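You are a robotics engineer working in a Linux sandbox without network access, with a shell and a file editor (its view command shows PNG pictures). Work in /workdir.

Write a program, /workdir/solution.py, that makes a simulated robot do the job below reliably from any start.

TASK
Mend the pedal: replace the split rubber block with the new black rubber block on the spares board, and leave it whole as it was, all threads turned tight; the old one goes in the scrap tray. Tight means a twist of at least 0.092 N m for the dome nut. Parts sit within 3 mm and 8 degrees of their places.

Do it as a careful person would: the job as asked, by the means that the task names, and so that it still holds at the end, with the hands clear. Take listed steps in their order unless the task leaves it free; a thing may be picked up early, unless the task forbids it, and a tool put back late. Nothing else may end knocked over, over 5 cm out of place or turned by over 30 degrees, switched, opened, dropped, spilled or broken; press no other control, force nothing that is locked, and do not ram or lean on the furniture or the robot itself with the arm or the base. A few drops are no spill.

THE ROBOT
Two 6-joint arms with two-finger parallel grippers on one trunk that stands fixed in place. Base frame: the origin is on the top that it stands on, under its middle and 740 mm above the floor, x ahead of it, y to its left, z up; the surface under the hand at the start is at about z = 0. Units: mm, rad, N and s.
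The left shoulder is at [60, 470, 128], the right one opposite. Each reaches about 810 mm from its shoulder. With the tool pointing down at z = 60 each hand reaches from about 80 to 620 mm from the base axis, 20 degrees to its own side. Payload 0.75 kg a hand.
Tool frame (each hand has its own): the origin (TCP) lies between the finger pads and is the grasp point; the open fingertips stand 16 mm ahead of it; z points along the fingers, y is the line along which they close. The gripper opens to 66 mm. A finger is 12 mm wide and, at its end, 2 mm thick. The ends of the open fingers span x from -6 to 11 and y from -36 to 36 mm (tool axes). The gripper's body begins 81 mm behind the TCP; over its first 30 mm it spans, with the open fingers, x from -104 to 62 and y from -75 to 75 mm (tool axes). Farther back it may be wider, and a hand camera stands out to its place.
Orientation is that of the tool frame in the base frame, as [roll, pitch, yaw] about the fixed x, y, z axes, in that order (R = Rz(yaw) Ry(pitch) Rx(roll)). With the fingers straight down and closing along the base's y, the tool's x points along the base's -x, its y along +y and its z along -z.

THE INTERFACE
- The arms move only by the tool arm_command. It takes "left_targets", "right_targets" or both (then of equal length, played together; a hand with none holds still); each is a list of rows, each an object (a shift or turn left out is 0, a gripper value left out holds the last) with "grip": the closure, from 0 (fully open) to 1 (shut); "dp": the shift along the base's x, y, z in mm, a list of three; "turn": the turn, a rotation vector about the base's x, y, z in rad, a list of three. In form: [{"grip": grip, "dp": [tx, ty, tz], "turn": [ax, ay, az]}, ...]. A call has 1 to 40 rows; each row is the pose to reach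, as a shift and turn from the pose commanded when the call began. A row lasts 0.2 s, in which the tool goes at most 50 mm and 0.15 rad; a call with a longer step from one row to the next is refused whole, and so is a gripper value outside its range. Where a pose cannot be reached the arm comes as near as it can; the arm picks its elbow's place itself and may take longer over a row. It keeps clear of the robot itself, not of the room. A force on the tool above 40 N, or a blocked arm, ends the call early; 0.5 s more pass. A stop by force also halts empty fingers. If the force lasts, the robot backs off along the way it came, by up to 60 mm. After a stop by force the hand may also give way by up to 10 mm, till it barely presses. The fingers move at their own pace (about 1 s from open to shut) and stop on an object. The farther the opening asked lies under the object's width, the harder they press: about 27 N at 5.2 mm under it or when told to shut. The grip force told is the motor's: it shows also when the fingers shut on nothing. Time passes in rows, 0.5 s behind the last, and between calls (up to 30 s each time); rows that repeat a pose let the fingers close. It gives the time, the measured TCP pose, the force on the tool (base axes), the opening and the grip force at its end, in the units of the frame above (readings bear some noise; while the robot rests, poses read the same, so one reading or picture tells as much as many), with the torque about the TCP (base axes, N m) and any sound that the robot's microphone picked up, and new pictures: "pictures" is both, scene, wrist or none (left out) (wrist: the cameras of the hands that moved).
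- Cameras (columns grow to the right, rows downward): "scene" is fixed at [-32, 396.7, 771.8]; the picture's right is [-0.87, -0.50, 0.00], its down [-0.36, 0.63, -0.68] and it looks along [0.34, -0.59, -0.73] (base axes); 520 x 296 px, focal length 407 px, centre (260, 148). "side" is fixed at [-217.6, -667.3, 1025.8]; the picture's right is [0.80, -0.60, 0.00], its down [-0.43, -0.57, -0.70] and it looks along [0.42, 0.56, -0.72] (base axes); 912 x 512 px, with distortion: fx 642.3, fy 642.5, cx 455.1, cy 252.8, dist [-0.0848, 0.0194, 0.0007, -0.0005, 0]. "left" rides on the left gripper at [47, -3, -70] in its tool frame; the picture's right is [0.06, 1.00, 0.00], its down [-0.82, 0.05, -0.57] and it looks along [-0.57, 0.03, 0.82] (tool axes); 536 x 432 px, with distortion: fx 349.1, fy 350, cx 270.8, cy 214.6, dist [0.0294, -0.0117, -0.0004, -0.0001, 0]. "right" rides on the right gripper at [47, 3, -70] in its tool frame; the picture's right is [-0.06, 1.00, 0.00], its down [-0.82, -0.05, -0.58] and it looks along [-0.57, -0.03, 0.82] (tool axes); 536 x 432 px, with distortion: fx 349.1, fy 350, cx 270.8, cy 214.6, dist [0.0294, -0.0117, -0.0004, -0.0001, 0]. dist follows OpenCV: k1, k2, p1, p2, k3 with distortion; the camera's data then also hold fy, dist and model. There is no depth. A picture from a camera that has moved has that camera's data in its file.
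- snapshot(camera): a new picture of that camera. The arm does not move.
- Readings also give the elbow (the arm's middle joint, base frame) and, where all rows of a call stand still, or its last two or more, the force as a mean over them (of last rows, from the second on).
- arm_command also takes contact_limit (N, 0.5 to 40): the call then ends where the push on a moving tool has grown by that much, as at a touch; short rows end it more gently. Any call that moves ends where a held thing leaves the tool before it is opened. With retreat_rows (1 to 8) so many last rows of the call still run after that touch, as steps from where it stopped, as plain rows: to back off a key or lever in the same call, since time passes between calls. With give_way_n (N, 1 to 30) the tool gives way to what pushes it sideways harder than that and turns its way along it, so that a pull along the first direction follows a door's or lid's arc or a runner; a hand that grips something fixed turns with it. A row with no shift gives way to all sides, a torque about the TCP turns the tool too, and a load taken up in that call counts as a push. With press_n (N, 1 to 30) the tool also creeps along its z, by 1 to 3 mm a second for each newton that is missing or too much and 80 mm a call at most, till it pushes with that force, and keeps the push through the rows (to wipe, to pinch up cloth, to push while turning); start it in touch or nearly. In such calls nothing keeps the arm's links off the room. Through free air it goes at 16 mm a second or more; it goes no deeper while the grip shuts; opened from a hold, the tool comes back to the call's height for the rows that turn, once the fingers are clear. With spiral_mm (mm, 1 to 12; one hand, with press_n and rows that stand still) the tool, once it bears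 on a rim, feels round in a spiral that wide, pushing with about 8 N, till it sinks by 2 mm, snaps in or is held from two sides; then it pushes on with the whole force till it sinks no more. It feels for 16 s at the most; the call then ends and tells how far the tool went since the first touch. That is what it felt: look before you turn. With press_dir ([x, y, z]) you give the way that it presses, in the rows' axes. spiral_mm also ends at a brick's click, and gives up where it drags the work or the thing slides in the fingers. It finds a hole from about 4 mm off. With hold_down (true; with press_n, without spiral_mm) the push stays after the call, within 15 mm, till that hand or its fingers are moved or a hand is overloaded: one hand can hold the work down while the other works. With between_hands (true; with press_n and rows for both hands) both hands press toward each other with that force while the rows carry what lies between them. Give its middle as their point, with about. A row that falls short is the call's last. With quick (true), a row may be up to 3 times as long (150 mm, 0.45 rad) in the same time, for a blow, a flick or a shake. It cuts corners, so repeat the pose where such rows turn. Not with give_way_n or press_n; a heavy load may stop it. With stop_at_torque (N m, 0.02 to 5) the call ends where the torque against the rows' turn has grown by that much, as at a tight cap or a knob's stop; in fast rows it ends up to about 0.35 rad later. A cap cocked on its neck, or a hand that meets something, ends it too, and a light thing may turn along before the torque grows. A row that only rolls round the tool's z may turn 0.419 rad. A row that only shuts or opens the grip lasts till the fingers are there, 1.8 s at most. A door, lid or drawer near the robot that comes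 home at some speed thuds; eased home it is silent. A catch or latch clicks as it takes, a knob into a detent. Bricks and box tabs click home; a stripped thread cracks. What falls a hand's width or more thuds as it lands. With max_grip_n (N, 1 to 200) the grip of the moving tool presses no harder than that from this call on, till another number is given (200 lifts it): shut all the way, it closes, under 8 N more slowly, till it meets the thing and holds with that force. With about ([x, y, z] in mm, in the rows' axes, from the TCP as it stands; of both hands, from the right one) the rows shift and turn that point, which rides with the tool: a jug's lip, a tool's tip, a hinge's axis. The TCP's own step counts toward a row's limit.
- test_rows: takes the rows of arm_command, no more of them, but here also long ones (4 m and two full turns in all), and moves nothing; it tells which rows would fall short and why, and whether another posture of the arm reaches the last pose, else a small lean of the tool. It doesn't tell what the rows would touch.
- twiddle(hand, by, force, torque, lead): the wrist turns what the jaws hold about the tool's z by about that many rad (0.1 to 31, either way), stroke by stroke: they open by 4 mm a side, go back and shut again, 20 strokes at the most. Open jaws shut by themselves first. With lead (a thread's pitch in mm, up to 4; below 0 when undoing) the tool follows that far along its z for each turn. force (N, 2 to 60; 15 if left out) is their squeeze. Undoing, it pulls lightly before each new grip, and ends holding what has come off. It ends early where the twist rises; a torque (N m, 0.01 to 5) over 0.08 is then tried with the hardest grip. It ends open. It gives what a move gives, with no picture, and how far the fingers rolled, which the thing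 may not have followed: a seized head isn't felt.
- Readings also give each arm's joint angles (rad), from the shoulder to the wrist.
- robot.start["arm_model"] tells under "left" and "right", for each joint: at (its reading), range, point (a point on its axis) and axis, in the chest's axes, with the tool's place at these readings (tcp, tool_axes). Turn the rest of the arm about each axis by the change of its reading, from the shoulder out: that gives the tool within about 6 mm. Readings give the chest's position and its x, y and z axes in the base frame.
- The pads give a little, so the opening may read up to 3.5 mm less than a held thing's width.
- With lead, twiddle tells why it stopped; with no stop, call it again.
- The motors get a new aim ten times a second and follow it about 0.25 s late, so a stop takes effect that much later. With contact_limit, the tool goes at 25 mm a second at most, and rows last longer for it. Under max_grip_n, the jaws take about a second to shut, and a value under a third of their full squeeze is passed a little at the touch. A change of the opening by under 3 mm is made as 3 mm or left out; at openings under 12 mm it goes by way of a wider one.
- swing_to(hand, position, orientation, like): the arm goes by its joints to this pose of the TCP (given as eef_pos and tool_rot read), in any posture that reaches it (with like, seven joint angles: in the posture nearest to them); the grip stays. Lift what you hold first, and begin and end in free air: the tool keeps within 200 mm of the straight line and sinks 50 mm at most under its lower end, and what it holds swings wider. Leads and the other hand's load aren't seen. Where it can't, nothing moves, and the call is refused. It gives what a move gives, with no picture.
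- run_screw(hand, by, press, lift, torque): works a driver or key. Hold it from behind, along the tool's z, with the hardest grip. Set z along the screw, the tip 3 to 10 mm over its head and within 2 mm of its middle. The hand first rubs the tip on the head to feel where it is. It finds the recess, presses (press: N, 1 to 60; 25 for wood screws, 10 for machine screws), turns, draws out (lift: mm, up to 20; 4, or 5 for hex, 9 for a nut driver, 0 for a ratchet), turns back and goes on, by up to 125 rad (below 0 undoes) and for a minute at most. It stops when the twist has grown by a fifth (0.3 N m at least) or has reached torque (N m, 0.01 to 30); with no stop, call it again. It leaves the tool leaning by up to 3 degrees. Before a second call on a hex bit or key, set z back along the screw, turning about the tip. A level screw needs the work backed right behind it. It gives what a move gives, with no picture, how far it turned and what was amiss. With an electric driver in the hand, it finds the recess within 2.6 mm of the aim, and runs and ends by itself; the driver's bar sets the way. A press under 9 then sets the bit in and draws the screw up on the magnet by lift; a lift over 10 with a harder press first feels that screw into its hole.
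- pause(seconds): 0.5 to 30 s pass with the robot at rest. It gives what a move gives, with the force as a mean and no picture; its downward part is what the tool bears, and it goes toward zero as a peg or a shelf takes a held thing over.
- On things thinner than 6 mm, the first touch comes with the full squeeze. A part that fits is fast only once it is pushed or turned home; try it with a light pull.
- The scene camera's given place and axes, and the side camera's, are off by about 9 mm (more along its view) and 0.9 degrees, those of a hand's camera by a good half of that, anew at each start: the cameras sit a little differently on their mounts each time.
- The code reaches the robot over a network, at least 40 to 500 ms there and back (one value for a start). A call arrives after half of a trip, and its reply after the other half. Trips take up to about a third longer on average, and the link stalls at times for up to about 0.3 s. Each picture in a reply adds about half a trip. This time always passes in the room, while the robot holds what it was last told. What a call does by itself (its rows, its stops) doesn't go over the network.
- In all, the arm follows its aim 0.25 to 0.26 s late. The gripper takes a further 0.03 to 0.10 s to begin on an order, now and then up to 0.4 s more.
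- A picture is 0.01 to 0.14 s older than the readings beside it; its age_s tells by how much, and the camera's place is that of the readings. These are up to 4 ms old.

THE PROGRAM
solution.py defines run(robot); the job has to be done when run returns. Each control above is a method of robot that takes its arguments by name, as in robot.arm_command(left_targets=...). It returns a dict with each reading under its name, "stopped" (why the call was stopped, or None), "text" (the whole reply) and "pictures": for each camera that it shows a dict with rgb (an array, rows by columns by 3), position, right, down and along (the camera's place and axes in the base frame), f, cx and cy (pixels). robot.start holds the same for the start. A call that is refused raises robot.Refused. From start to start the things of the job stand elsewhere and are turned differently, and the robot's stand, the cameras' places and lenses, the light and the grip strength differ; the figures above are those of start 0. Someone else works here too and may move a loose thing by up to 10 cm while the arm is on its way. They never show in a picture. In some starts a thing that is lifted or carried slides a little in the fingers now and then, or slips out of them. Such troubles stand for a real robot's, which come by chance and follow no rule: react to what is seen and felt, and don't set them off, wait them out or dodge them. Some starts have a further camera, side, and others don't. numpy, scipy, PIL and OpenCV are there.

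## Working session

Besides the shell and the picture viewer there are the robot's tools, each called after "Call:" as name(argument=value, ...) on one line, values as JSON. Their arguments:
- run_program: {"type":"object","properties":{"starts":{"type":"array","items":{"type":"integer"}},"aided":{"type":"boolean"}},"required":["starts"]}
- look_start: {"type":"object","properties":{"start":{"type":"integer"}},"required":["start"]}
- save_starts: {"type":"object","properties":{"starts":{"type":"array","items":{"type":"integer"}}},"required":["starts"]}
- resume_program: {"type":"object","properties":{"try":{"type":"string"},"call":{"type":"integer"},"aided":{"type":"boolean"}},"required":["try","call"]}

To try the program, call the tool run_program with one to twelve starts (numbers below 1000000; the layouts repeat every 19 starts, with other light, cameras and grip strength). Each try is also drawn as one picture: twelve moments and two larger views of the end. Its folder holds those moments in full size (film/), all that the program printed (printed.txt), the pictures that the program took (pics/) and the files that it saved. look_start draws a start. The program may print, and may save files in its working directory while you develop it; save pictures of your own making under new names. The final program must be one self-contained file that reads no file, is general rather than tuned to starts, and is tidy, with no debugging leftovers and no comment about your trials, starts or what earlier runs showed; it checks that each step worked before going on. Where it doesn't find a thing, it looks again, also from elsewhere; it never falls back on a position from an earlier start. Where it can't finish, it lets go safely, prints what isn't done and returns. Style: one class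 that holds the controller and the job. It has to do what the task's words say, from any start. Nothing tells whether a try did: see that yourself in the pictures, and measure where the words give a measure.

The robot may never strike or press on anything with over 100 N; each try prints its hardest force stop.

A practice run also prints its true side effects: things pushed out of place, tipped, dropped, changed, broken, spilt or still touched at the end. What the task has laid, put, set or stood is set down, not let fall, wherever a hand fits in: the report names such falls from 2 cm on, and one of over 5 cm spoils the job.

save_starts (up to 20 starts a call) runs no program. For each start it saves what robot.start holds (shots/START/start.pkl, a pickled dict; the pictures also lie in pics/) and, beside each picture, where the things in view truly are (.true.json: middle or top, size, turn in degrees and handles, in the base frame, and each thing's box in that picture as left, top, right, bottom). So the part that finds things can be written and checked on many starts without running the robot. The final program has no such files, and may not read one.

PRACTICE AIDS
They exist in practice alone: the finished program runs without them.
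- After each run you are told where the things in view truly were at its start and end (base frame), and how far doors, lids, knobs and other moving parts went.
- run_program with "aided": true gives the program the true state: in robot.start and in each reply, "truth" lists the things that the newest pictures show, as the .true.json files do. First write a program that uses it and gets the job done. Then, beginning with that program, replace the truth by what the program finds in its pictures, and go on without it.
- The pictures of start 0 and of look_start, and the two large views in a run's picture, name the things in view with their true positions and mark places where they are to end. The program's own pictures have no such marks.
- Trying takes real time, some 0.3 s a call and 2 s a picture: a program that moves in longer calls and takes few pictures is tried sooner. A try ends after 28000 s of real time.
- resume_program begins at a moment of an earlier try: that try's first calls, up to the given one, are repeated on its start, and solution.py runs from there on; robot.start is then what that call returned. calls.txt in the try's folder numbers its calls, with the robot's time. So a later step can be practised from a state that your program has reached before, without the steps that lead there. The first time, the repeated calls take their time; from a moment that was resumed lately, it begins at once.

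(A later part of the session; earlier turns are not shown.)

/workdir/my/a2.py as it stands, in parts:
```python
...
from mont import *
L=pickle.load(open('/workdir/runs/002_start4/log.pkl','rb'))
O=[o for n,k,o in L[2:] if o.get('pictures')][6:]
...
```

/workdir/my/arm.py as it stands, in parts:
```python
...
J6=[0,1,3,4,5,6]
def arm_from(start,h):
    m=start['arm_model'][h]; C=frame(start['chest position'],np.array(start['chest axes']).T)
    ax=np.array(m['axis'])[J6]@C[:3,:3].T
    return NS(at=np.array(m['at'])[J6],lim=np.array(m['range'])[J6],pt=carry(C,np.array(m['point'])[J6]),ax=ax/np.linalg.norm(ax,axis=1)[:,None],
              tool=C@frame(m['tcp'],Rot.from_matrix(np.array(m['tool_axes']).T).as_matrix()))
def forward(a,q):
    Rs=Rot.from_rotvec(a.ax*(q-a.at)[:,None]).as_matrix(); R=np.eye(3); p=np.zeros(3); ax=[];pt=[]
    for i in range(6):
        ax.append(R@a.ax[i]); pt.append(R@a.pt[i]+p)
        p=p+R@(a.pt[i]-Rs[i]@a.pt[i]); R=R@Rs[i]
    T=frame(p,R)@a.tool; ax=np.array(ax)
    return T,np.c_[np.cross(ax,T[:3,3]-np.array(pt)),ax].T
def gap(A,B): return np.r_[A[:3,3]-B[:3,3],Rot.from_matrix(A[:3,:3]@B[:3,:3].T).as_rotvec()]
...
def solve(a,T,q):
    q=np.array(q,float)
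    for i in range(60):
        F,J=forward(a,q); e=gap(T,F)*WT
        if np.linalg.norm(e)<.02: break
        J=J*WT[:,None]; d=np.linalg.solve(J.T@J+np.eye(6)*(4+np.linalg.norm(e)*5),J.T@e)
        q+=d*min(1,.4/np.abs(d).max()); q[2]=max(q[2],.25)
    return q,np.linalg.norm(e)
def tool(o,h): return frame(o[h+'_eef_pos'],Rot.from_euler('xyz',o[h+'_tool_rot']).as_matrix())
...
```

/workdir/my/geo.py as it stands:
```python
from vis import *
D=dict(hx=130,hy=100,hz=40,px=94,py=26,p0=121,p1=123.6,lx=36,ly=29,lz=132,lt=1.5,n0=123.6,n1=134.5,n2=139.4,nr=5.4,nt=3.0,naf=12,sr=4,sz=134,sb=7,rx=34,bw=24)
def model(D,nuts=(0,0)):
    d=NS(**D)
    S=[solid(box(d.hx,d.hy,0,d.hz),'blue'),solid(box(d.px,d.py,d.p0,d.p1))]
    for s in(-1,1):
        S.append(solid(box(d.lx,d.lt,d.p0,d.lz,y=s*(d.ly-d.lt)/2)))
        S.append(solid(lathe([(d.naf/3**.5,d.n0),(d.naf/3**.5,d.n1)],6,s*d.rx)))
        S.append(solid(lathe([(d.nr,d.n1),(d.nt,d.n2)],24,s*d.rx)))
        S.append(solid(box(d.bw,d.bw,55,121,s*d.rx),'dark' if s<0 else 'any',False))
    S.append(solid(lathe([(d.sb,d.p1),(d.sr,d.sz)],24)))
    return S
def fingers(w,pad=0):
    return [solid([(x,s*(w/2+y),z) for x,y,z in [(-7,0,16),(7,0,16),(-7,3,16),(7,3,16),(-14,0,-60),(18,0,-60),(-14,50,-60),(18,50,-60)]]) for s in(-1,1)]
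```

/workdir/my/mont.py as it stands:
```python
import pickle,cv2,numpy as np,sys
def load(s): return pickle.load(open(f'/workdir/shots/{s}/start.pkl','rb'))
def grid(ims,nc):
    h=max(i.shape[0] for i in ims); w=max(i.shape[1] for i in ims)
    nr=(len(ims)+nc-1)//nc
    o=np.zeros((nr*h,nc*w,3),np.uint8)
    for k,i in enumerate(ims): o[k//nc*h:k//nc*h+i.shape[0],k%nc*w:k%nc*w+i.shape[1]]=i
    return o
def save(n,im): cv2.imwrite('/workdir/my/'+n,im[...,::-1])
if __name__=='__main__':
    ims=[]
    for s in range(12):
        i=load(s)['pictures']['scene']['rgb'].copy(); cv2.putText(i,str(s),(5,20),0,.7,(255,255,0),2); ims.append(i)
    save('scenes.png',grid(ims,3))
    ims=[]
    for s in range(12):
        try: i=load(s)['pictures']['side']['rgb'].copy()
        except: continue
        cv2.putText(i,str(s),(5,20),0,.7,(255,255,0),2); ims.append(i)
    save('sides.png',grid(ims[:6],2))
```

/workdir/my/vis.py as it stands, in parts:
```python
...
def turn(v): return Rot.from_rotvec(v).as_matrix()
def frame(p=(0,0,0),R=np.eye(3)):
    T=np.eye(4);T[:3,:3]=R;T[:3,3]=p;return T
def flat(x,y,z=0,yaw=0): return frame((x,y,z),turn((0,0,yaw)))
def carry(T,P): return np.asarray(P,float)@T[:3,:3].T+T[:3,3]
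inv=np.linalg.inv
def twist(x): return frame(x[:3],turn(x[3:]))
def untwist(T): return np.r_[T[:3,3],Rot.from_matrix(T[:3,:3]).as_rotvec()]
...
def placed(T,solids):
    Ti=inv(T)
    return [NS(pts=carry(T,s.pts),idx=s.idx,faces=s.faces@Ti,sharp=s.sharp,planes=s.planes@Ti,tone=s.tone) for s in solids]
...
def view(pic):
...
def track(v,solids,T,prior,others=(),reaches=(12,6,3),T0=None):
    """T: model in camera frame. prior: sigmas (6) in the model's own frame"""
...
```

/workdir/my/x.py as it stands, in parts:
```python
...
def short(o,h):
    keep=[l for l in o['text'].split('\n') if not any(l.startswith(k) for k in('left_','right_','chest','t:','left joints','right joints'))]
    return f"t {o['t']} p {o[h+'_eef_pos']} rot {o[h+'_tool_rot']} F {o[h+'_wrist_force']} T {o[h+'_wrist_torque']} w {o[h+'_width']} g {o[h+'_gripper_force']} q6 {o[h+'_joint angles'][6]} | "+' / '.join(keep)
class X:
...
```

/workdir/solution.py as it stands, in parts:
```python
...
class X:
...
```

Call:
run_program(starts=[1,3,6,13,14,23], aided=true)

```text
start 1: the program ran to its end; ended at 223 s after 60 calls; force stops 0; side effects: none; picture: runs/004_start1/film.png
truly, at the start (base frame, mm): pedal holder middle [182.0, 14.0, 67.0], turned -64.0 degrees; black rubber block middle [167.0, 45.0, 88.0], turned -64.0 degrees; black rubber block middle [385.0, 148.0, 33.0], turned -15.0 degrees; pedal end plate middle [182.0, 14.0, 126.0], turned -64.0 degrees; dome nut middle [167.0, 45.0, 132.0], turned -64.0 degrees; dome nut middle [197.0, -16.0, 132.0], turned -64.0 degrees; split rubber block middle [197.0, -16.0, 88.0], turned -64.0 degrees; scrap tray top [273.0, -174.0, 4.0], turned -100.0 degrees; spares board middle [277.0, 221.0, 16.0], turned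 -85.0 degrees; scrap tray middle [273.0, -174.0, 15.0], turned -100.0 degrees; pedal leaflet middle [534.0, 38.0, 133.0], turned -93.0 degrees; folded orange t-shirt middle [359.0, 457.0, 31.0], turned -89.0 degrees; folded orange t-shirt middle [368.0, 462.0, 10.0], turned -91.0 degrees
truly, at the end (base frame, mm): pedal holder middle [182.0, 14.0, 67.0], turned -64.0 degrees; black rubber block middle [167.0, 45.0, 88.0], turned -64.0 degrees; black rubber block middle [385.0, 148.0, 33.0], turned -15.0 degrees; pedal end plate middle [182.0, 14.0, 126.0], turned -64.0 degrees; dome nut middle [167.0, 45.0, 132.0], turned -64.0 degrees; dome nut middle [197.0, -16.0, 132.0], turned -64.0 degrees; split rubber block middle [197.0, -16.0, 88.0], turned -64.0 degrees; scrap tray top [273.0, -174.0, 4.0], turned -100.0 degrees; folded orange t-shirt middle [359.0, 457.0, 31.0], turned -89.0 degrees; folded blue shorts middle [361.0, -460.0, 24.0], turned -89.0 degrees; folded blue shorts middle [367.0, -454.0, 8.0], turned -91.0 degrees; folded orange t-shirt middle [368.0, 462.0, 10.0], turned -91.0 degrees; spares board middle [277.0, 221.0, 16.0], turned -85.0 degrees; scrap tray middle [273.0, -174.0, 15.0], turned -100.0 degrees
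left 18
right 18

start 3: the program ran to its end; ended at 205 s after 59 calls; force stops 0; side effects: none; picture: runs/004_start3/film.png
truly, at the start (base frame, mm): pedal holder middle [337.0, 12.0, 67.0], turned -89.0 degrees; black rubber block middle [336.0, 46.0, 88.0], turned -89.0 degrees; black rubber block middle [207.0, 70.0, 33.0], turned -92.0 degrees; pedal end plate middle [337.0, 12.0, 126.0], turned -89.0 degrees; dome nut middle [336.0, 46.0, 132.0], turned -89.0 degrees; dome nut middle [337.0, -22.0, 132.0], turned -89.0 degrees; split rubber block middle [337.0, -22.0, 88.0], turned -89.0 degrees; scrap tray top [250.0, -177.0, 4.0], turned -121.0 degrees; scrap tray middle [250.0, -177.0, 15.0], turned -121.0 degrees; spares board middle [248.0, 198.0, 16.0], turned -83.0 degrees; pedal leaflet middle [541.0, 5.0, 133.0], turned -91.0 degrees; folded blue shorts middle [361.0, -460.0, 24.0], turned -89.0 degrees; folded blue shorts middle [367.0, -454.0, 8.0], turned -91.0 degrees; folded orange t-shirt middle [359.0, 457.0, 31.0], turned -89.0 degrees; orange t-shirt middle [634.0, -355.0, 35.0], its own corners (two of the hem, then the upper outer ends) [[553.0, -350.0, 2.0], [629.0, -332.0, 1.0], [650.0, -453.0, 1.0], [573.0, -282.0, 3.0]], the middle of its top edge [726.0, -407.0, 2.0], 17% lying open
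truly, at the end (base frame, mm): pedal holder middle [337.0, 12.0, 67.0], turned -89.0 degrees; black rubber block middle [336.0, 46.0, 88.0], turned -89.0 degrees; black rubber block middle [207.0, 70.0, 33.0], turned -92.0 degrees; pedal end plate middle [337.0, 12.0, 126.0], turned -89.0 degrees; dome nut middle [336.0, 46.0, 132.0], turned -89.0 degrees; dome nut middle [337.0, -22.0, 132.0], turned -89.0 degrees; split rubber block middle [337.0, -22.0, 88.0], turned -89.0 degrees; scrap tray top [250.0, -177.0, 4.0], turned -121.0 degrees; folded blue shorts middle [361.0, -460.0, 24.0], turned -89.0 degrees; folded orange t-shirt middle [359.0, 457.0, 31.0], turned -89.0 degrees; folded blue shorts middle [367.0, -454.0, 8.0], turned -91.0 degrees; folded orange t-shirt middle [368.0, 462.0, 10.0], turned -91.0 degrees; spares board middle [248.0, 198.0, 16.0], turned -83.0 degrees; scrap tray middle [250.0, -177.0, 15.0], turned -121.0 degrees
left 18
right 18

start 6: the program ran to its end; ended at 245 s after 61 calls; force stops 0; side effects: none; picture: runs/004_start6/film.png
truly, at the start (base frame, mm): pedal holder middle [216.0, 8.0, 67.0], turned -81.0 degrees; black rubber block middle [211.0, 42.0, 88.0], turned -81.0 degrees; black rubber block middle [276.0, 128.0, 45.0], turned 3.0 degrees; pedal end plate middle [216.0, 8.0, 126.0], turned -81.0 degrees; dome nut middle [211.0, 42.0, 132.0], turned -81.0 degrees; dome nut middle [221.0, -25.0, 132.0], turned -81.0 degrees; split rubber block middle [221.0, -25.0, 88.0], turned -81.0 degrees; scrap tray top [252.0, -182.0, 4.0], turned -79.0 degrees; spares board middle [258.0, 212.0, 16.0], turned -99.0 degrees; scrap tray middle [252.0, -182.0, 15.0], turned -79.0 degrees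; pedal leaflet middle [552.0, 41.0, 133.0], turned -93.0 degrees; folded blue shorts middle [361.0, -460.0, 24.0], turned -89.0 degrees
truly, at the end (base frame, mm): pedal holder middle [216.0, 8.0, 67.0], turned -81.0 degrees; black rubber block middle [211.0, 42.0, 88.0], turned -81.0 degrees; black rubber block middle [276.0, 128.0, 45.0], turned 3.0 degrees; pedal end plate middle [216.0, 8.0, 126.0], turned -81.0 degrees; dome nut middle [211.0, 42.0, 132.0], turned -81.0 degrees; dome nut middle [221.0, -25.0, 132.0], turned -81.0 degrees; split rubber block middle [221.0, -25.0, 88.0], turned -81.0 degrees; scrap tray top [252.0, -182.0, 4.0], turned -79.0 degrees; folded blue shorts middle [361.0, -460.0, 24.0], turned -89.0 degrees; folded orange t-shirt middle [360.0, 457.0, 31.0], turned -89.0 degrees; folded blue shorts middle [367.0, -454.0, 8.0], turned -91.0 degrees; folded orange t-shirt middle [368.0, 462.0, 10.0], turned -91.0 degrees; spares board middle [258.0, 212.0, 16.0], turned -99.0 degrees; scrap tray middle [252.0, -182.0, 15.0], turned -79.0 degrees
left 18
right 18

start 13: the program ran to its end; ended at 232 s after 59 calls; force stops 0; side effects: none; picture: runs/004_start13/film.png
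truly, at the start (base frame, mm): pedal holder middle [315.0, 21.0, 67.0], turned -84.0 degrees; black rubber block middle [312.0, 55.0, 88.0], turned -84.0 degrees; black rubber block middle [218.0, 219.0, 45.0], turned 158.0 degrees; pedal end plate middle [315.0, 21.0, 126.0], turned -84.0 degrees; dome nut middle [312.0, 55.0, 132.0], turned -84.0 degrees; dome nut middle [318.0, -12.0, 132.0], turned -84.0 degrees; split rubber block middle [318.0, -12.0, 88.0], turned -84.0 degrees; scrap tray top [266.0, -179.0, 4.0], turned -108.0 degrees; spares board middle [267.0, 214.0, 16.0], turned -88.0 degrees; scrap tray middle [266.0, -179.0, 15.0], turned -108.0 degrees; pedal leaflet middle [544.0, 11.0, 133.0], turned -104.0 degrees; folded orange t-shirt middle [360.0, 457.0, 31.0], turned -89.0 degrees; folded orange t-shirt middle [368.0, 462.0, 10.0], turned -91.0 degrees
truly, at the end (base frame, mm): pedal holder middle [315.0, 21.0, 67.0], turned -84.0 degrees; black rubber block middle [312.0, 55.0, 88.0], turned -84.0 degrees; black rubber block middle [218.0, 219.0, 45.0], turned 158.0 degrees; pedal end plate middle [315.0, 21.0, 126.0], turned -84.0 degrees; dome nut middle [312.0, 55.0, 132.0], turned -84.0 degrees; dome nut middle [318.0, -12.0, 132.0], turned -84.0 degrees; split rubber block middle [318.0, -12.0, 88.0], turned -84.0 degrees; scrap tray top [266.0, -179.0, 4.0], turned -108.0 degrees; folded orange t-shirt middle [360.0, 457.0, 31.0], turned -89.0 degrees; folded blue shorts middle [361.0, -460.0, 24.0], turned -89.0 degrees; folded blue shorts middle [367.0, -454.0, 8.0], turned -91.0 degrees; folded orange t-shirt middle [368.0, 462.0, 10.0], turned -91.0 degrees; spares board middle [267.0, 214.0, 16.0], turned -88.0 degrees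; scrap tray middle [266.0, -179.0, 15.0], turned -108.0 degrees
left 18
right 18

start 14: the program ran to its end; ended at 222 s after 60 calls; force stops 0; side effects: none; picture: runs/004_start14/film.png
truly, at the start (base frame, mm): pedal holder middle [277.0, 14.0, 67.0], turned -101.0 degrees; black rubber block middle [283.0, 48.0, 88.0], turned -101.0 degrees; black rubber block middle [300.0, 136.0, 45.0], turned -29.0 degrees; pedal end plate middle [277.0, 14.0, 126.0], turned -101.0 degrees; dome nut middle [283.0, 48.0, 132.0], turned -101.0 degrees; dome nut middle [270.0, -19.0, 132.0], turned -101.0 degrees; split rubber block middle [270.0, -19.0, 88.0], turned -101.0 degrees; scrap tray top [261.0, -185.0, 4.0], turned -94.0 degrees; scrap tray middle [261.0, -185.0, 15.0], turned -94.0 degrees; spares board middle [282.0, 213.0, 16.0], turned -97.0 degrees; pedal leaflet middle [549.0, 46.0, 133.0], turned -101.0 degrees
truly, at the end (base frame, mm): pedal holder middle [277.0, 14.0, 67.0], turned -101.0 degrees; black rubber block middle [283.0, 48.0, 88.0], turned -101.0 degrees; black rubber block middle [300.0, 136.0, 45.0], turned -29.0 degrees; pedal end plate middle [277.0, 14.0, 126.0], turned -101.0 degrees; dome nut middle [283.0, 48.0, 132.0], turned -101.0 degrees; dome nut middle [270.0, -19.0, 132.0], turned -101.0 degrees; split rubber block middle [270.0, -19.0, 88.0], turned -101.0 degrees; scrap tray top [261.0, -185.0, 4.0], turned -94.0 degrees; folded orange t-shirt middle [360.0, 457.0, 31.0], turned -89.0 degrees; folded blue shorts middle [361.0, -460.0, 24.0], turned -89.0 degrees; folded blue shorts middle [367.0, -454.0, 8.0], turned -91.0 degrees; folded orange t-shirt middle [368.0, 462.0, 10.0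], turned -91.0 degrees; spares board middle [282.0, 213.0, 16.0], turned -97.0 degrees; scrap tray middle [261.0, -185.0, 15.0], turned -94.0 degrees
left 18
right 18

start 23: the program ran to its end; ended at 219 s after 58 calls; force stops 0; side effects: none; picture: runs/004_start23/film.png
truly, at the start (base frame, mm): pedal holder middle [243.0, 34.0, 67.0], turned -91.0 degrees; black rubber block middle [243.0, 68.0, 88.0], turned -91.0 degrees; black rubber block middle [364.0, 129.0, 33.0], turned 45.0 degrees; pedal end plate middle [243.0, 34.0, 126.0], turned -91.0 degrees; dome nut middle [243.0, 68.0, 132.0], turned -91.0 degrees; dome nut middle [242.0, 0.0, 132.0], turned -91.0 degrees; split rubber block middle [242.0, 0.0, 88.0], turned -91.0 degrees; scrap tray top [290.0, -138.0, 4.0], turned -80.0 degrees; scrap tray middle [290.0, -138.0, 15.0], turned -80.0 degrees; spares board middle [243.0, 216.0, 16.0], turned -83.0 degrees; pedal leaflet middle [538.0, -9.0, 133.0], turned -82.0 degrees; folded orange t-shirt middle [360.0, 457.0, 31.0], turned -89.0 degrees; folded orange t-shirt middle [368.0, 462.0, 10.0], turned -91.0 degrees; folded blue shorts middle [361.0, -460.0, 24.0], turned -89.0 degrees; folded blue shorts middle [367.0, -454.0, 8.0], turned -91.0 degrees
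truly, at the end (base frame, mm): pedal holder middle [243.0, 34.0, 67.0], turned -91.0 degrees; black rubber block middle [243.0, 68.0, 88.0], turned -91.0 degrees; black rubber block middle [364.0, 129.0, 33.0], turned 45.0 degrees; pedal end plate middle [243.0, 34.0, 126.0], turned -91.0 degrees; dome nut middle [243.0, 68.0, 132.0], turned -91.0 degrees; dome nut middle [242.0, 0.0, 132.0], turned -91.0 degrees; split rubber block middle [242.0, 0.0, 88.0], turned -91.0 degrees; scrap tray top [290.0, -138.0, 4.0], turned -80.0 degrees; folded orange t-shirt middle [360.0, 457.0, 31.0], turned -89.0 degrees; folded blue shorts middle [361.0, -460.0, 24.0], turned -89.0 degrees; folded blue shorts middle [367.0, -454.0, 8.0], turned -91.0 degrees; folded orange t-shirt middle [368.0, 462.0, 10.0], turned -91.0 degrees; spares board middle [243.0, 216.0, 16.0], turned -83.0 degrees; scrap tray middle [290.0, -138.0, 15.0], turned -80.0 degrees
left 18
right 18
```

```bash
cd /workdir; ls runs; tail -n 3 runs/00[4-9]*/printed.txt
```

```text
002_start4
003_start4
004_start1
004_start13
004_start14
004_start23
004_start3
004_start6
==> runs/004_start1/printed.txt <==
left 18
right 18

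==> runs/004_start13/printed.txt <==
left 18
right 18

==> runs/004_start14/printed.txt <==
left 18
right 18

==> runs/004_start23/printed.txt <==
left 18
right 18

==> runs/004_start3/printed.txt <==
left 18
right 18

==> runs/004_start6/printed.txt <==
left 18
right 18
```

```bash
cd /workdir/my; cat > a3.py <<'E'
from bundle import *
from arm import *
from mont import *
import glob,time
np.set_printoptions(linewidth=200,suppress=True,precision=2)
D.update({'hx': 128.8, 'hy': 98.8, 'hz': 35, 'py': 26.4,'px':93.4, 'p1': 124.4, 'lx': 35.7, 'ly': 29., 'lz': 131.7, 'lt': 1.4, 'n1': 134.5, 'n2': 139.5, 'nr': 5.6, 'nt': 3.05, 'naf': 12.04, 'sr': 3.9, 'sz': 133.8, 'sb': 7.6, 'rx': 34, 'bw': 23.5})
S=model(D); out=[]
for d in sorted(glob.glob('/workdir/runs/004*')):
    L=pickle.load(open(d+'/log.pkl','rb')); st=L[0][2]
    H=[t for t in st['truth'] if t['name']=='pedal holder'][0]; W=flat(*H['centre'][:2],0,np.radians(H['yaw']))
    for h in('left','right'):
        O=[l for l in L[1:] if l[1]==h and l[2].get('pictures')][3:]; Es=[]; fits=[]
        for l in O:
            o=l[2]; v=view(o['pictures'][h]); oth=placed(inv(v.T)@tool(o,h),fingers(o[h+'_width']-4))
            best=None; T0=inv(v.T)@W
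            for a,b in [(0,0),(.05,0),(-.05,0),(0,.05),(0,-.05),(.05,.05),(-.05,.05),(.05,-.05),(-.05,-.05),(.1,0),(-.1,0),(0,.1),(0,-.1)]:
                T=frame(R=turn([a,b,0]))@T0
                f=track(v,S[:1],T,[15,15,5,.02,.02,.05],oth+placed(T,S[1:]),(24,12))
                f=track(v,S,f.T,[15,15,8,.08,.08,.08],oth,(16,10,6,3,3))
                if best is None or f.fit>best.fit: best=f
                if f.fit>.55: break
            E=untwist(inv(v.T)@W@inv(best.T)); Es.append(np.r_[E[:3],np.degrees(E[3:])]); fits.append(best.fit)
            out.append(dict(run=d,h=h,W=W,T=best.T,fit=best.fit,n=best.n,cov=best.cov,cam=v.T,tool=tool(o,h),qc=l[3],q=np.array(o[h+'_joint angles'])[J6],i=[id(x) for x in L].index(id(l))))
        print(d[-7:],h,np.round(np.percentile(fits,[0,20,50]),2),'mean',np.mean(Es,0),'sd',np.std(Es,0))
pickle.dump(out,open('cal.pkl','wb'))
E
time python3 a3.py
```

```text
_start1 left [0.54 0.56 0.57] mean [ 0.69  4.31 -6.24 -0.2   1.02 -0.64] sd [2.12 2.66 1.64 0.79 0.95 0.64]
_start1 right [0.38 0.46 0.49] mean [ 2.09 -1.96  3.3   0.62 -0.73  2.21] sd [5.45 5.23 5.34 2.96 1.52 1.21]
start13 left [0.56 0.58 0.63] mean [-6.27 -2.47  4.16 -0.48  1.34 -1.69] sd [1.41 1.23 0.93 0.92 0.61 0.28]
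start13 right [0.51 0.58 0.61] mean [ 5.15 -2.    8.49 -2.12 -2.38  1.54] sd [5.83 6.08 2.56 1.93 2.79 1.79]
start14 left [0.59 0.63 0.67] mean [ 5.62 -2.7  -0.35  0.38 -0.12  1.48] sd [3.56 7.41 3.12 1.8  2.06 1.32]
start14 right [0.44 0.48 0.5 ] mean [ 0.18  6.39 -4.25  0.18 -1.31  1.6 ] sd [1.94 1.63 1.66 0.47 0.4  0.24]
start23 left [0.55 0.62 0.69] mean [-0.48  2.42  0.42  0.33  0.56 -0.02] sd [1.98 2.26 1.65 1.68 1.18 0.59]
start23 right [0.4  0.61 0.66] mean [-0.47  6.56  4.08 -0.27 -1.53 -0.67] sd [5.38 4.39 3.24 1.32 1.4  0.86]
_start3 left [0.57 0.6  0.63] mean [-1.64 -4.39 -4.1  -0.74  0.33 -2.04] sd [4.59 2.9  2.6  1.49 1.06 0.78]
_start3 right [0.51 0.55 0.58] mean [-2.07 -4.39  0.64  0.69  0.36  1.49] sd [2.85 2.64 2.39 1.2  0.75 0.57]
_start6 left [0.49 0.58 0.6 ] mean [-1.1  -2.5  -4.43 -1.56 -0.37  1.22] sd [2.75 3.29 1.67 1.74 1.67 0.9 ]
_start6 right [0.29 0.58 0.62] mean [-5.15 -3.75  8.9  -0.71  0.25 -1.77] sd [5.87 5.58 3.48 1.67 2.71 1.41]
real	0m47.660s
user	0m47.787s
sys	0m0.266s
```

```bash
cd /workdir/my; cat > a4.py <<'E'
from arm import *
import pickle,glob
from scipy.optimize import least_squares
np.set_printoptions(linewidth=200,suppress=True,precision=2)
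C=pickle.load(open('cal.pkl','rb'))
def grav(a,q):
    Rs=Rot.from_rotvec(a.ax*(q-a.at)[:,None]).as_matrix(); R=np.eye(3); p=np.zeros(3); ax=[];pt=[]
    for i in range(6):
        ax.append(R@a.ax[i]); pt.append(R@a.pt[i]+p); p=p+R@(a.pt[i]-Rs[i]@a.pt[i]); R=R@Rs[i]
    T=frame(p,R)@a.tool
    ms=[(1,.8,pt[1]*.3+pt[2]*.7),(2,.75,pt[2]*.4+pt[4]*.6),(4,.9,carry(T,[5,0,-115]))]
    return np.array([sum(ax[j]@np.cross(c-pt[j],[0,0,-9.81e-3*m]) for k,m,c in ms if j<=k or (k==4)) for j in range(6)])
runs=sorted({c['run'] for c in C})
if __name__=='__main__':
  for r in runs:
    st=pickle.load(open(r+'/log.pkl','rb'))[0][2]
    for h in('left','right'):
        a=arm_from(st,h); X=[c for c in C if c['run']==r and c['h']==h]; med=np.median([c['fit'] for c in X]); X=[c for c in X if c['fit']>med-.08]
        for c in X:
            c['qq']=solve(a,c['tool'],c['q'])[0]; c['g']=grav(a,c['qq']); c['lag']=c['qc']-c['qq']; c['M']=inv(c['tool'])@c['cam']
            c['L']=np.linalg.cholesky(inv(c['cov']*1+np.diag([.2,.2,.2,.002,.002,.002])**2)).T
        line=f'{r[-7:]} {h:5} n{len(X)}'
        for mode in(0,1,2,3):
            def res(x,raw=False):
                W=X[0]['W']@twist(np.r_[x[12:14],0,0,0,x[14]]); o=[]
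                for c in X:
                    dq=x[:6]+(mode>=1)*x[15:21]*c['g']+(mode>=2)*x[21:27]*np.tanh(c['g']/.05)+(mode>=3)*x[27:33]*np.tanh(c['lag']/.004)
                    cam=forward(a,c['qq']+dq)[0]@c['M']@twist(x[6:12])
                    if raw: o.append(gap(W@inv(c['T'])@inv(c['M']),cam@inv(c['M'])))
                    else: o.append(c['L']@untwist(inv(c['T'])@inv(cam)@W))
                if raw: return np.array(o)
                return np.r_[np.ravel(o),x/np.r_[[.03]*6,5,5,5,.01,.01,.01,.4,.4,.006,[.01,.01,.02,.05,.05,.05],[.01]*12]]
            s=least_squares(res,np.zeros(33),loss='soft_l1'); e=res(s.x,True)*[1,1,1,57.3,57.3,57.3]
            line+=f' | {np.sqrt(np.mean(e[:,:3]**2)):.2f}mm {np.sqrt(np.mean(e[:,3:]**2)):.2f}d'
            if mode==1: x=s.x
        print(line); print('    dq',x[:6]*1000,'cam',x[6:9],x[9:12]*1000,'comp',x[15:21]*1000,'bl',s.x[21:33].round(3)*1000)
E
time python3 a4.py
```

```text
_start1 left  n24 | 0.46mm 0.13d | 0.46mm 0.13d | 0.46mm 0.13d | 0.46mm 0.11d
    dq [ 13.1   -0.48   1.28 -20.04 -11.37  20.23] cam [ 2.1   4.35 -6.16] [-0.74  5.61  0.41] comp [  0.    -0.05  -1.35   0.36   2.11 -20.48] bl [ 0.  0.  1. -1. -0. -0. -2. -0.  0. -2. -0. -2.]
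_start1 right n23 | 1.01mm 0.28d | 0.99mm 0.29d | 1.00mm 0.28d | 1.01mm 0.28d
    dq [  5.48 -19.1  -19.91  34.92 -43.59  28.49] cam [-0.86 -2.92  7.06] [13.64 -4.56 -0.08] comp [-0.    1.26  5.14 15.32  2.98 -6.42] bl [-0. -2. -1. 13.  2. -1. -1.  1.  0.  0. -0. -1.]
start13 left  n24 | 0.42mm 0.14d | 0.44mm 0.14d | 0.44mm 0.14d | 0.43mm 0.14d
    dq [  1.45  11.6   -1.43 -16.34   3.54  32.37] cam [-4.54 -0.85  0.55] [-5.75 -0.38 -3.13] comp [  0.    -0.43  -0.11  -8.98  -2.29 -10.71] bl [ -0.   1.  -0.   1.   1. -10.  -0.   0.   0.  -0.  -0.   1.]
start13 right n23 | 0.70mm 0.18d | 0.69mm 0.19d | 0.69mm 0.19d | 0.72mm 0.19d
    dq [ 34.88  10.09 -14.67 -79.29 -17.61  70.26] cam [-0.59  1.1   3.84] [-5.61  1.94  7.13] comp [-0.    0.13  1.95 -4.76 -3.53 -6.93] bl [ 0.  1. -2.  0.  1. -3.  1. -0.  0. -1.  1.  1.]
start14 left  n24 | 0.34mm 0.13d | 0.37mm 0.13d | 0.37mm 0.13d | 0.38mm 0.12d
    dq [ 28.34  17.35  -5.11 -54.59 -17.93 -10.11] cam [ 4.26  0.47 -5.42] [ 6.65 11.18  5.9 ] comp [ -0.    -0.57  -0.31 -10.65  -5.05  -4.88] bl [ 0.  2. -1. -1. -1. -3. -0. -1. -0.  1.  2. -1.]
start14 right n24 | 0.54mm 0.12d | 0.53mm 0.12d | 0.53mm 0.12d | 0.53mm 0.11d
    dq [-5.9   6.31  4.38  2.98 11.29 30.84] cam [-1.52  6.28 -5.19] [ 5.06 -1.24  2.75] comp [ 0.   -0.4  -1.72 -6.32 -0.6  21.12] bl [ 0.  1.  0.  1. -0.  3. -0.  0. -0. -0. -0. -2.]
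start23 left  n21 | 0.52mm 0.11d | 0.50mm 0.11d | 0.51mm 0.10d | 0.50mm 0.09d
    dq [  9.52  23.67 -13.03 -35.93  12.84  19.01] cam [-0.14  4.05 -3.7 ] [ 6.01 -3.18 -4.6 ] comp [  0.    -1.05   0.33 -12.    -6.9   15.36] bl [-0.  2. -2. -1.  1.  2.  1.  0. -0.  3.  0.  1.]
start23 right n22 | 0.68mm 0.18d | 0.69mm 0.18d | 0.69mm 0.18d | 0.69mm 0.18d
    dq [-24.49  -3.09   1.94  23.69  42.5   -6.8 ] cam [-0.58  1.3   5.24] [-9.63 -7.34 -5.54] comp [-0.   -0.16 -0.29  5.8   3.31  7.98] bl [ 0. -0. -0. -1.  0.  2. -1.  0. -0.  0. -0. -1.]
_start3 left  n24 | 1.00mm 0.21d | 1.00mm 0.22d | 0.99mm 0.22d | 1.00mm 0.22d
    dq [ 15.24 -14.35  -3.56  -0.78 -35.73  23.96] cam [ 2.88 -4.19 -1.33] [ 2.76 -1.25 -4.27] comp [ 0.    1.13  1.32 11.42  4.09 -8.6 ] bl [ 0. -1. -1. -0.  1. -0.  0.  0. -0.  0. -0.  1.]
_start3 right n24 | 0.88mm 0.28d | 0.87mm 0.28d | 0.87mm 0.28d | 0.86mm 0.27d
    dq [ -3.29  10.12  -3.77 -12.91  29.48  25.51] cam [-1.25 -4.7   1.63] [ 0.44 13.03 14.87] comp [ 0.   -0.66 -1.76 -4.16  5.66 -8.54] bl [ 0.  1. -1. -1.  0.  0.  1.  1.  0.  1. -0.  1.]
_start6 left  n22 | 0.50mm 0.10d | 0.50mm 0.10d | 0.51mm 0.10d | 0.49mm 0.10d
    dq [ 20.6    6.08   4.6  -51.25 -19.3   -5.15] cam [-0.83  1.42 -8.88] [-3.72  3.66  3.32] comp [ 0.   -0.26 -0.79 -4.17 -3.58 -3.9 ] bl [ 0.  1.  1. -0. -0.  0. -1. -0. -0. -0. -1. -0.]
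_start6 right n22 | 0.47mm 0.10d | 0.45mm 0.10d | 0.46mm 0.10d | 0.44mm 0.09d
    dq [ 31.47   7.56 -12.11 -60.06 -22.14  -7.73] cam [-5.19 -0.46  5.29] [ 4.13 -9.64 -6.03] comp [ 0.   -0.11  1.63 -3.97 -5.64 26.54] bl [ 0.  1. -2.  0.  1.  3.  1. -0. -0.  1. -1.  1.]
real	2m47.715s
user	2m45.884s
sys	0m0.220s
```

```bash
cd /workdir/my; cat > a5.py <<'E'
from a4 import *
out={}
for r in runs:
    st=pickle.load(open(r+'/log.pkl','rb'))[0][2]
    for h in('left','right'):
        a=arm_from(st,h); X=[c for c in C if c['run']==r and c['h']==h]; med=np.median([c['fit'] for c in X]); X=[c for c in X if c['fit']>med-.08]
        for c in X:
            c['qq']=solve(a,c['tool'],c['q'])[0]; c['M']=inv(c['tool'])@c['cam']
            c['L']=np.linalg.cholesky(inv(c['cov']*1+np.diag([.2,.2,.2,.002,.002,.002])**2)).T
        M=X[0]['M']@twist(np.mean([untwist(inv(X[0]['M'])@c['M']) for c in X],0))
        line=f'{r[-7:]} {h:5} Msd {np.std([untwist(inv(M)@c["M"]) for c in X],0)*[1,1,1,1e3,1e3,1e3]}'
        for mode in(1,0):
            def res(x,raw=False):
                W=X[0]['W']@twist(np.r_[x[12:14],mode*x[15:18],x[14]]); o=[]
                for c in X:
                    cam=forward(a,c['qq']+x[:6])[0]@M@twist(x[6:12])
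                    o.append(gap(W@inv(c['T'])@inv(M),cam@inv(M)) if raw else c['L']@untwist(inv(c['T'])@inv(cam)@W))
                if raw: return np.array(o)
                return np.r_[np.ravel(o),x/np.r_[[.03]*6,5,5,5,.01,.01,.01,3,3,.02,3,.01,.01]]
            s=least_squares(res,np.zeros(18),loss='soft_l1'); e=res(s.x,True)*[1,1,1,57.3,57.3,57.3]
            line+=f' | {np.sqrt(np.mean(e[:,:3]**2)):.2f}mm {np.sqrt(np.mean(e[:,3:]**2)):.2f}d W {s.x[12:18]*[1,1,57,1,57,57]}'
        out[r,h]=(s.x,M); print(line)
pickle.dump(out,open('mount.pkl','wb'))
from mont import *
L=pickle.load(open('/workdir/runs/004_start14/log.pkl','rb'))
ims=[l[2]['pictures']['left']['rgb'] for l in L[1:] if l[1]=='left' and l[2].get('pictures')][:2]
save('z1.png',grid([(255*(cv2.resize(i[120:,70:470],None,fx=2,fy=2,interpolation=cv2.INTER_CUBIC)/255.)**.5).astype(np.uint8) for i in ims],2))
E
time python3 a5.py
```

```text
_start1 left  Msd [0.62 0.54 0.32 0.89 1.23 1.02] | 0.37mm 0.12d W [-0.91  1.11 -0.83  0.89  0.34 -0.01] | 0.43mm 0.13d W [-0.6   0.81 -0.57  0.    0.    0.  ]
_start1 right Msd [0.48 0.3  0.22 1.03 0.9  0.75] | 1.08mm 0.29d W [-2.51  5.54  1.06  1.9   0.29 -0.14] | 1.00mm 0.28d W [-2.74  5.29  0.91  0.    0.    0.  ]
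start13 left  Msd [1.17 0.69 0.44 0.64 0.7  0.58] | 0.40mm 0.13d W [-0.85 -0.17 -0.22  1.38 -0.19 -0.36] | 0.41mm 0.14d W [-1.27 -0.08 -0.48  0.    0.    0.  ]
start13 right Msd [0.44 0.77 0.43 0.64 0.75 0.58] | 0.62mm 0.17d W [ 0.57  0.12  0.03  0.69 -0.39  0.25] | 0.67mm 0.19d W [0.37 0.46 0.25 0.   0.   0.  ]
start14 left  Msd [0.64 1.03 0.66 1.18 1.92 1.36] | 0.34mm 0.13d W [-0.79  0.31 -0.45  0.35  0.12 -0.2 ] | 0.33mm 0.14d W [-1.42 -0.05 -0.47  0.    0.    0.  ]
start14 right Msd [0.61 0.35 0.31 1.13 1.18 1.11] | 0.54mm 0.13d W [ 0.29 -0.37 -0.26  0.49 -0.15  0.02] | 0.54mm 0.12d W [ 0.13 -0.2  -0.12  0.    0.    0.  ]
start23 left  Msd [0.83 0.76 0.4  0.97 1.47 0.99] | 0.45mm 0.10d W [-1.84 -1.2   0.75 -1.06 -0.38  0.  ] | 0.53mm 0.11d W [-1.2  -0.65  0.41  0.    0.    0.  ]
start23 right Msd [0.47 0.53 0.28 1.12 1.6  0.96] | 0.68mm 0.19d W [ 2.19 -1.38 -0.41  1.35 -0.01 -0.08] | 0.69mm 0.19d W [ 1.55 -1.2  -0.4   0.    0.    0.  ]
_start3 left  Msd [0.42 0.59 0.32 0.67 0.77 0.67] | 1.01mm 0.21d W [ 2.93  3.11 -1.16  0.51  0.09  0.14] | 1.01mm 0.22d W [ 3.56  3.31 -1.06  0.    0.    0.  ]
_start3 right Msd [0.32 0.32 0.2  0.51 0.56 0.74] | 0.84mm 0.27d W [ 1.59 -1.54 -0.79  0.62  0.26 -0.03] | 0.87mm 0.27d W [ 1.81 -1.87 -1.    0.    0.    0.  ]
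_start6 left  Msd [0.63 0.76 0.47 0.95 0.72 0.59] | 0.49mm 0.10d W [-1.44  0.34 -0.24  0.4   0.03 -0.16] | 0.49mm 0.10d W [-2.03  0.27 -0.24  0.    0.    0.  ]
_start6 right Msd [0.61 0.59 0.28 0.89 0.67 0.64] | 0.43mm 0.11d W [ 0.52  0.6   0.52  0.37 -0.22  0.15] | 0.48mm 0.11d W [0.2  0.96 0.77 0.   0.   0.  ]
real	0m38.216s
user	0m37.252s
sys	0m0.311s
```

View /workdir/my/z1.png

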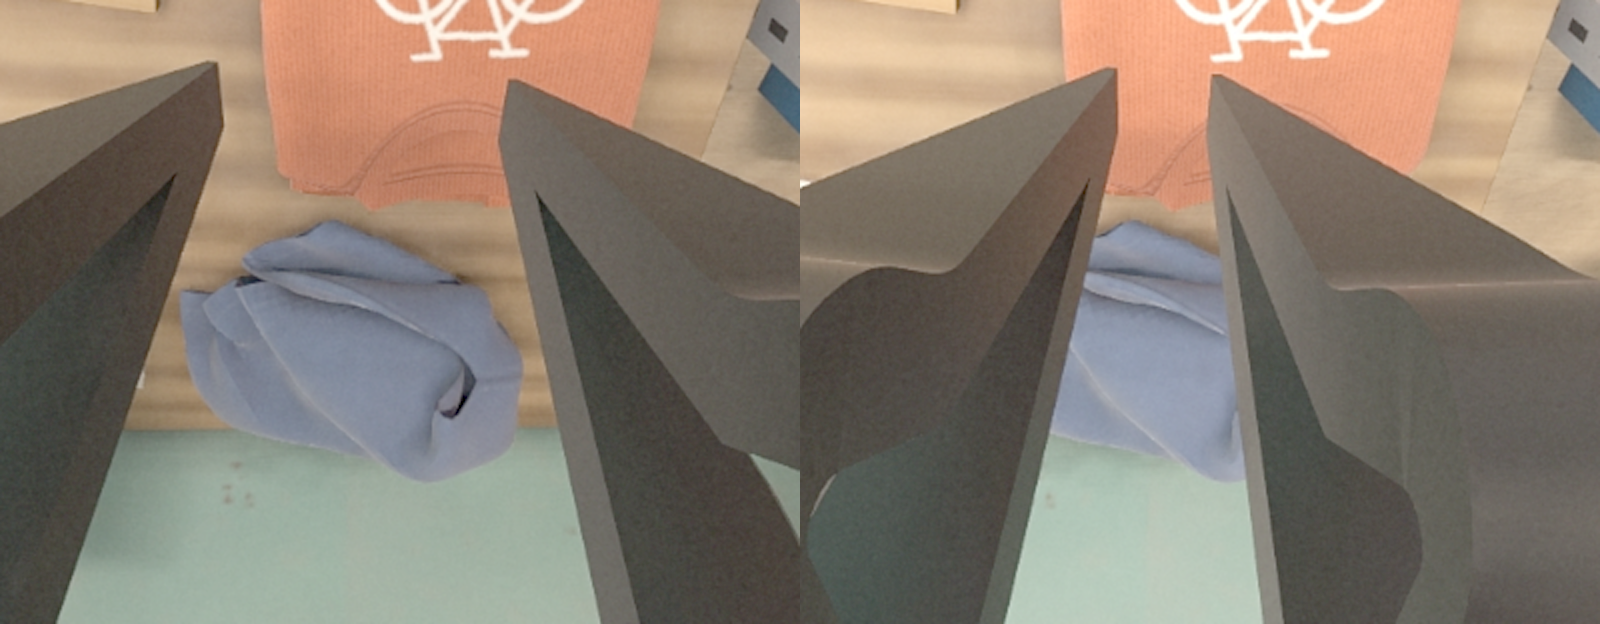

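```bash
cd /workdir/my; cat > a6.py <<'E'
from a4 import *
mt=pickle.load(open('mount.pkl','rb'))
def axes(a,q):
    Rs=Rot.from_rotvec(a.ax*(q-a.at)[:,None]).as_matrix(); R=np.eye(3); p=np.zeros(3); ax=[];pt=[]
    for i in range(6):
        ax.append(R@a.ax[i]); pt.append(R@a.pt[i]+p); p=p+R@(a.pt[i]-Rs[i]@a.pt[i]); R=R@Rs[i]
    return np.array(ax),np.array(pt)
def col(ax,pt,p): return np.r_[np.cross(ax,p-pt),ax]
tot={}
for r in runs:
    st=pickle.load(open(r+'/log.pkl','rb'))[0][2]
    for h in('left','right'):
        a=arm_from(st,h); X=[c for c in C if c['run']==r and c['h']==h]; med=np.median([c['fit'] for c in X]); X=[c for c in X if c['fit']>med-.08]
        x,M=mt[r,h]; W=X[0]['W']@twist(np.r_[x[12:14],0,0,0,x[14]]); line=f'{r[-7:]} {h:5}'
        for src,ext in[('tool',''),('cam',''),('q',''),('q','f'),('q','l'),('q','s'),('q','g'),('q','b'),('q','h')]:
            A=[];b=[]
            for c in X:
                q={'tool':lambda:solve(a,c['tool'],c['q'])[0],'cam':lambda:solve(a,c['cam']@inv(M),c['q'])[0],'q':lambda:c['q']}[src]()
                cam=forward(a,q+x[:6])[0]@M@twist(x[6:12]); ax,pt=axes(a,q+x[:6])
                P=carry(W,[0,0,110]); Wp=cam@c['T']; e=np.r_[carry(Wp,[0,0,110])-P,gap(Wp,W)[3:]]
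                cols=[col(ax[i],pt[i],P) for i in range(6)]; jc=list(cols)
                cols+=[np.r_[cam[:3,i],0,0,0] for i in range(3)]+[col(cam[:3,i],cam[:3,3],P) for i in range(3)]+[np.eye(6)[i] for i in(0,1,5)]
                z=(P-cam[:3,3])@cam[:3,2]
                if ext=='f': cols.append(np.r_[cam[:3,2]*z,0,0,0])
                if ext=='l': cols+=[np.r_[pt[2]-pt[1],0,0,0],np.r_[pt[4]-pt[2],0,0,0],np.r_[ax[1],0,0,0]]
                if ext=='s': cols+=[jc[i]*(q[i]-a.at[i]) for i in range(6)]
                if ext=='h': cols+=[jc[i]*f(2*q[i]) for i in (3,4,5) for f in(np.sin,np.cos)]
                if ext=='g': cols+=[jc[i]*grav(a,q)[i] for i in range(1,6)]
                if ext=='b': cols+=[jc[i]*np.tanh((c['qc']-q)[i]/.003) for i in range(6)]
                A.append(np.array(cols).T*WT[:,None]);b.append(e*WT)
            A=np.vstack(A);b=np.concatenate(b); s=np.linalg.lstsq(A,b,rcond=1e-6)[0]; e=(b-A@s).reshape(-1,6)
            v=np.sqrt((e**2).sum()/(e.size-len(s))); line+=f' {src}{ext} {v:.2f}'; tot.setdefault(src+ext,[]).append(v)
            if ext=='f': line+=f' ({s[-1]:.3f})'
            if ext=='l': line+=f' ({s[-3]:.3f} {s[-2]:.3f} {s[-1]:.1f})'
        print(line)
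print({k:round(np.mean(v),3) for k,v in tot.items()})
E
time python3 a6.py
```

```text
_start1 left  tool 0.42 cam 0.43 q 0.44 qf 0.44 (0.003) ql 0.43 (0.000 -0.003 -2.2) qs 0.43 qg 0.43 qb 0.42 qh 0.43
_start1 right tool 0.84 cam 0.85 q 0.92 qf 0.91 (-0.014) ql 0.90 (0.012 0.017 -1.9) qs 0.90 qg 0.91 qb 0.88 qh 0.93
start13 left  tool 0.43 cam 0.42 q 0.46 qf 0.46 (-0.003) ql 0.44 (0.004 0.006 2.0) qs 0.46 qg 0.46 qb 0.46 qh 0.46
start13 right tool 0.58 cam 0.60 q 0.63 qf 0.61 (0.017) ql 0.59 (-0.011 -0.004 -2.4) qs 0.60 qg 0.58 qb 0.64 qh 0.64
start14 left  tool 0.40 cam 0.38 q 0.44 qf 0.44 (-0.001) ql 0.44 (-0.001 0.001 1.5) qs 0.43 qg 0.44 qb 0.43 qh 0.44
start14 right tool 0.46 cam 0.45 q 0.52 qf 0.50 (-0.012) ql 0.50 (0.008 0.011 -0.8) qs 0.51 qg 0.52 qb 0.52 qh 0.53
start23 left  tool 0.44 cam 0.45 q 0.49 qf 0.49 (-0.003) ql 0.49 (0.007 0.007 0.2) qs 0.46 qg 0.47 qb 0.47 qh 0.48
start23 right tool 0.54 cam 0.53 q 0.58 qf 0.58 (-0.005) ql 0.56 (0.009 0.009 0.6) qs 0.51 qg 0.54 qb 0.59 qh 0.56
_start3 left  tool 0.97 cam 1.39 q 0.57 qf 0.57 (0.004) ql 0.56 (-0.002 0.002 1.7) qs 0.57 qg 0.55 qb 0.56 qh 0.55
_start3 right tool 0.82 cam 0.77 q 0.79 qf 0.79 (-0.001) ql 0.80 (0.006 0.003 0.4) qs 0.78 qg 0.78 qb 0.80 qh 0.79
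_start6 left  tool 0.40 cam 0.40 q 0.45 qf 0.45 (-0.002) ql 0.44 (0.001 0.006 -2.8) qs 0.46 qg 0.46 qb 0.45 qh 0.46
_start6 right tool 0.41 cam 0.39 q 0.45 qf 0.46 (0.002) ql 0.44 (0.003 0.006 -2.0) qs 0.45 qg 0.44 qb 0.46 qh 0.43
{'tool': np.float64(0.558), 'cam': np.float64(0.588), 'q': np.float64(0.562), 'qf': np.float64(0.558), 'ql': np.float64(0.549), 'qs': np.float64(0.546), 'qg': np.float64(0.548), 'qb': np.float64(0.556), 'qh': np.float64(0.558)}
real	0m2.562s
user	0m2.192s
sys	0m0.201s
```

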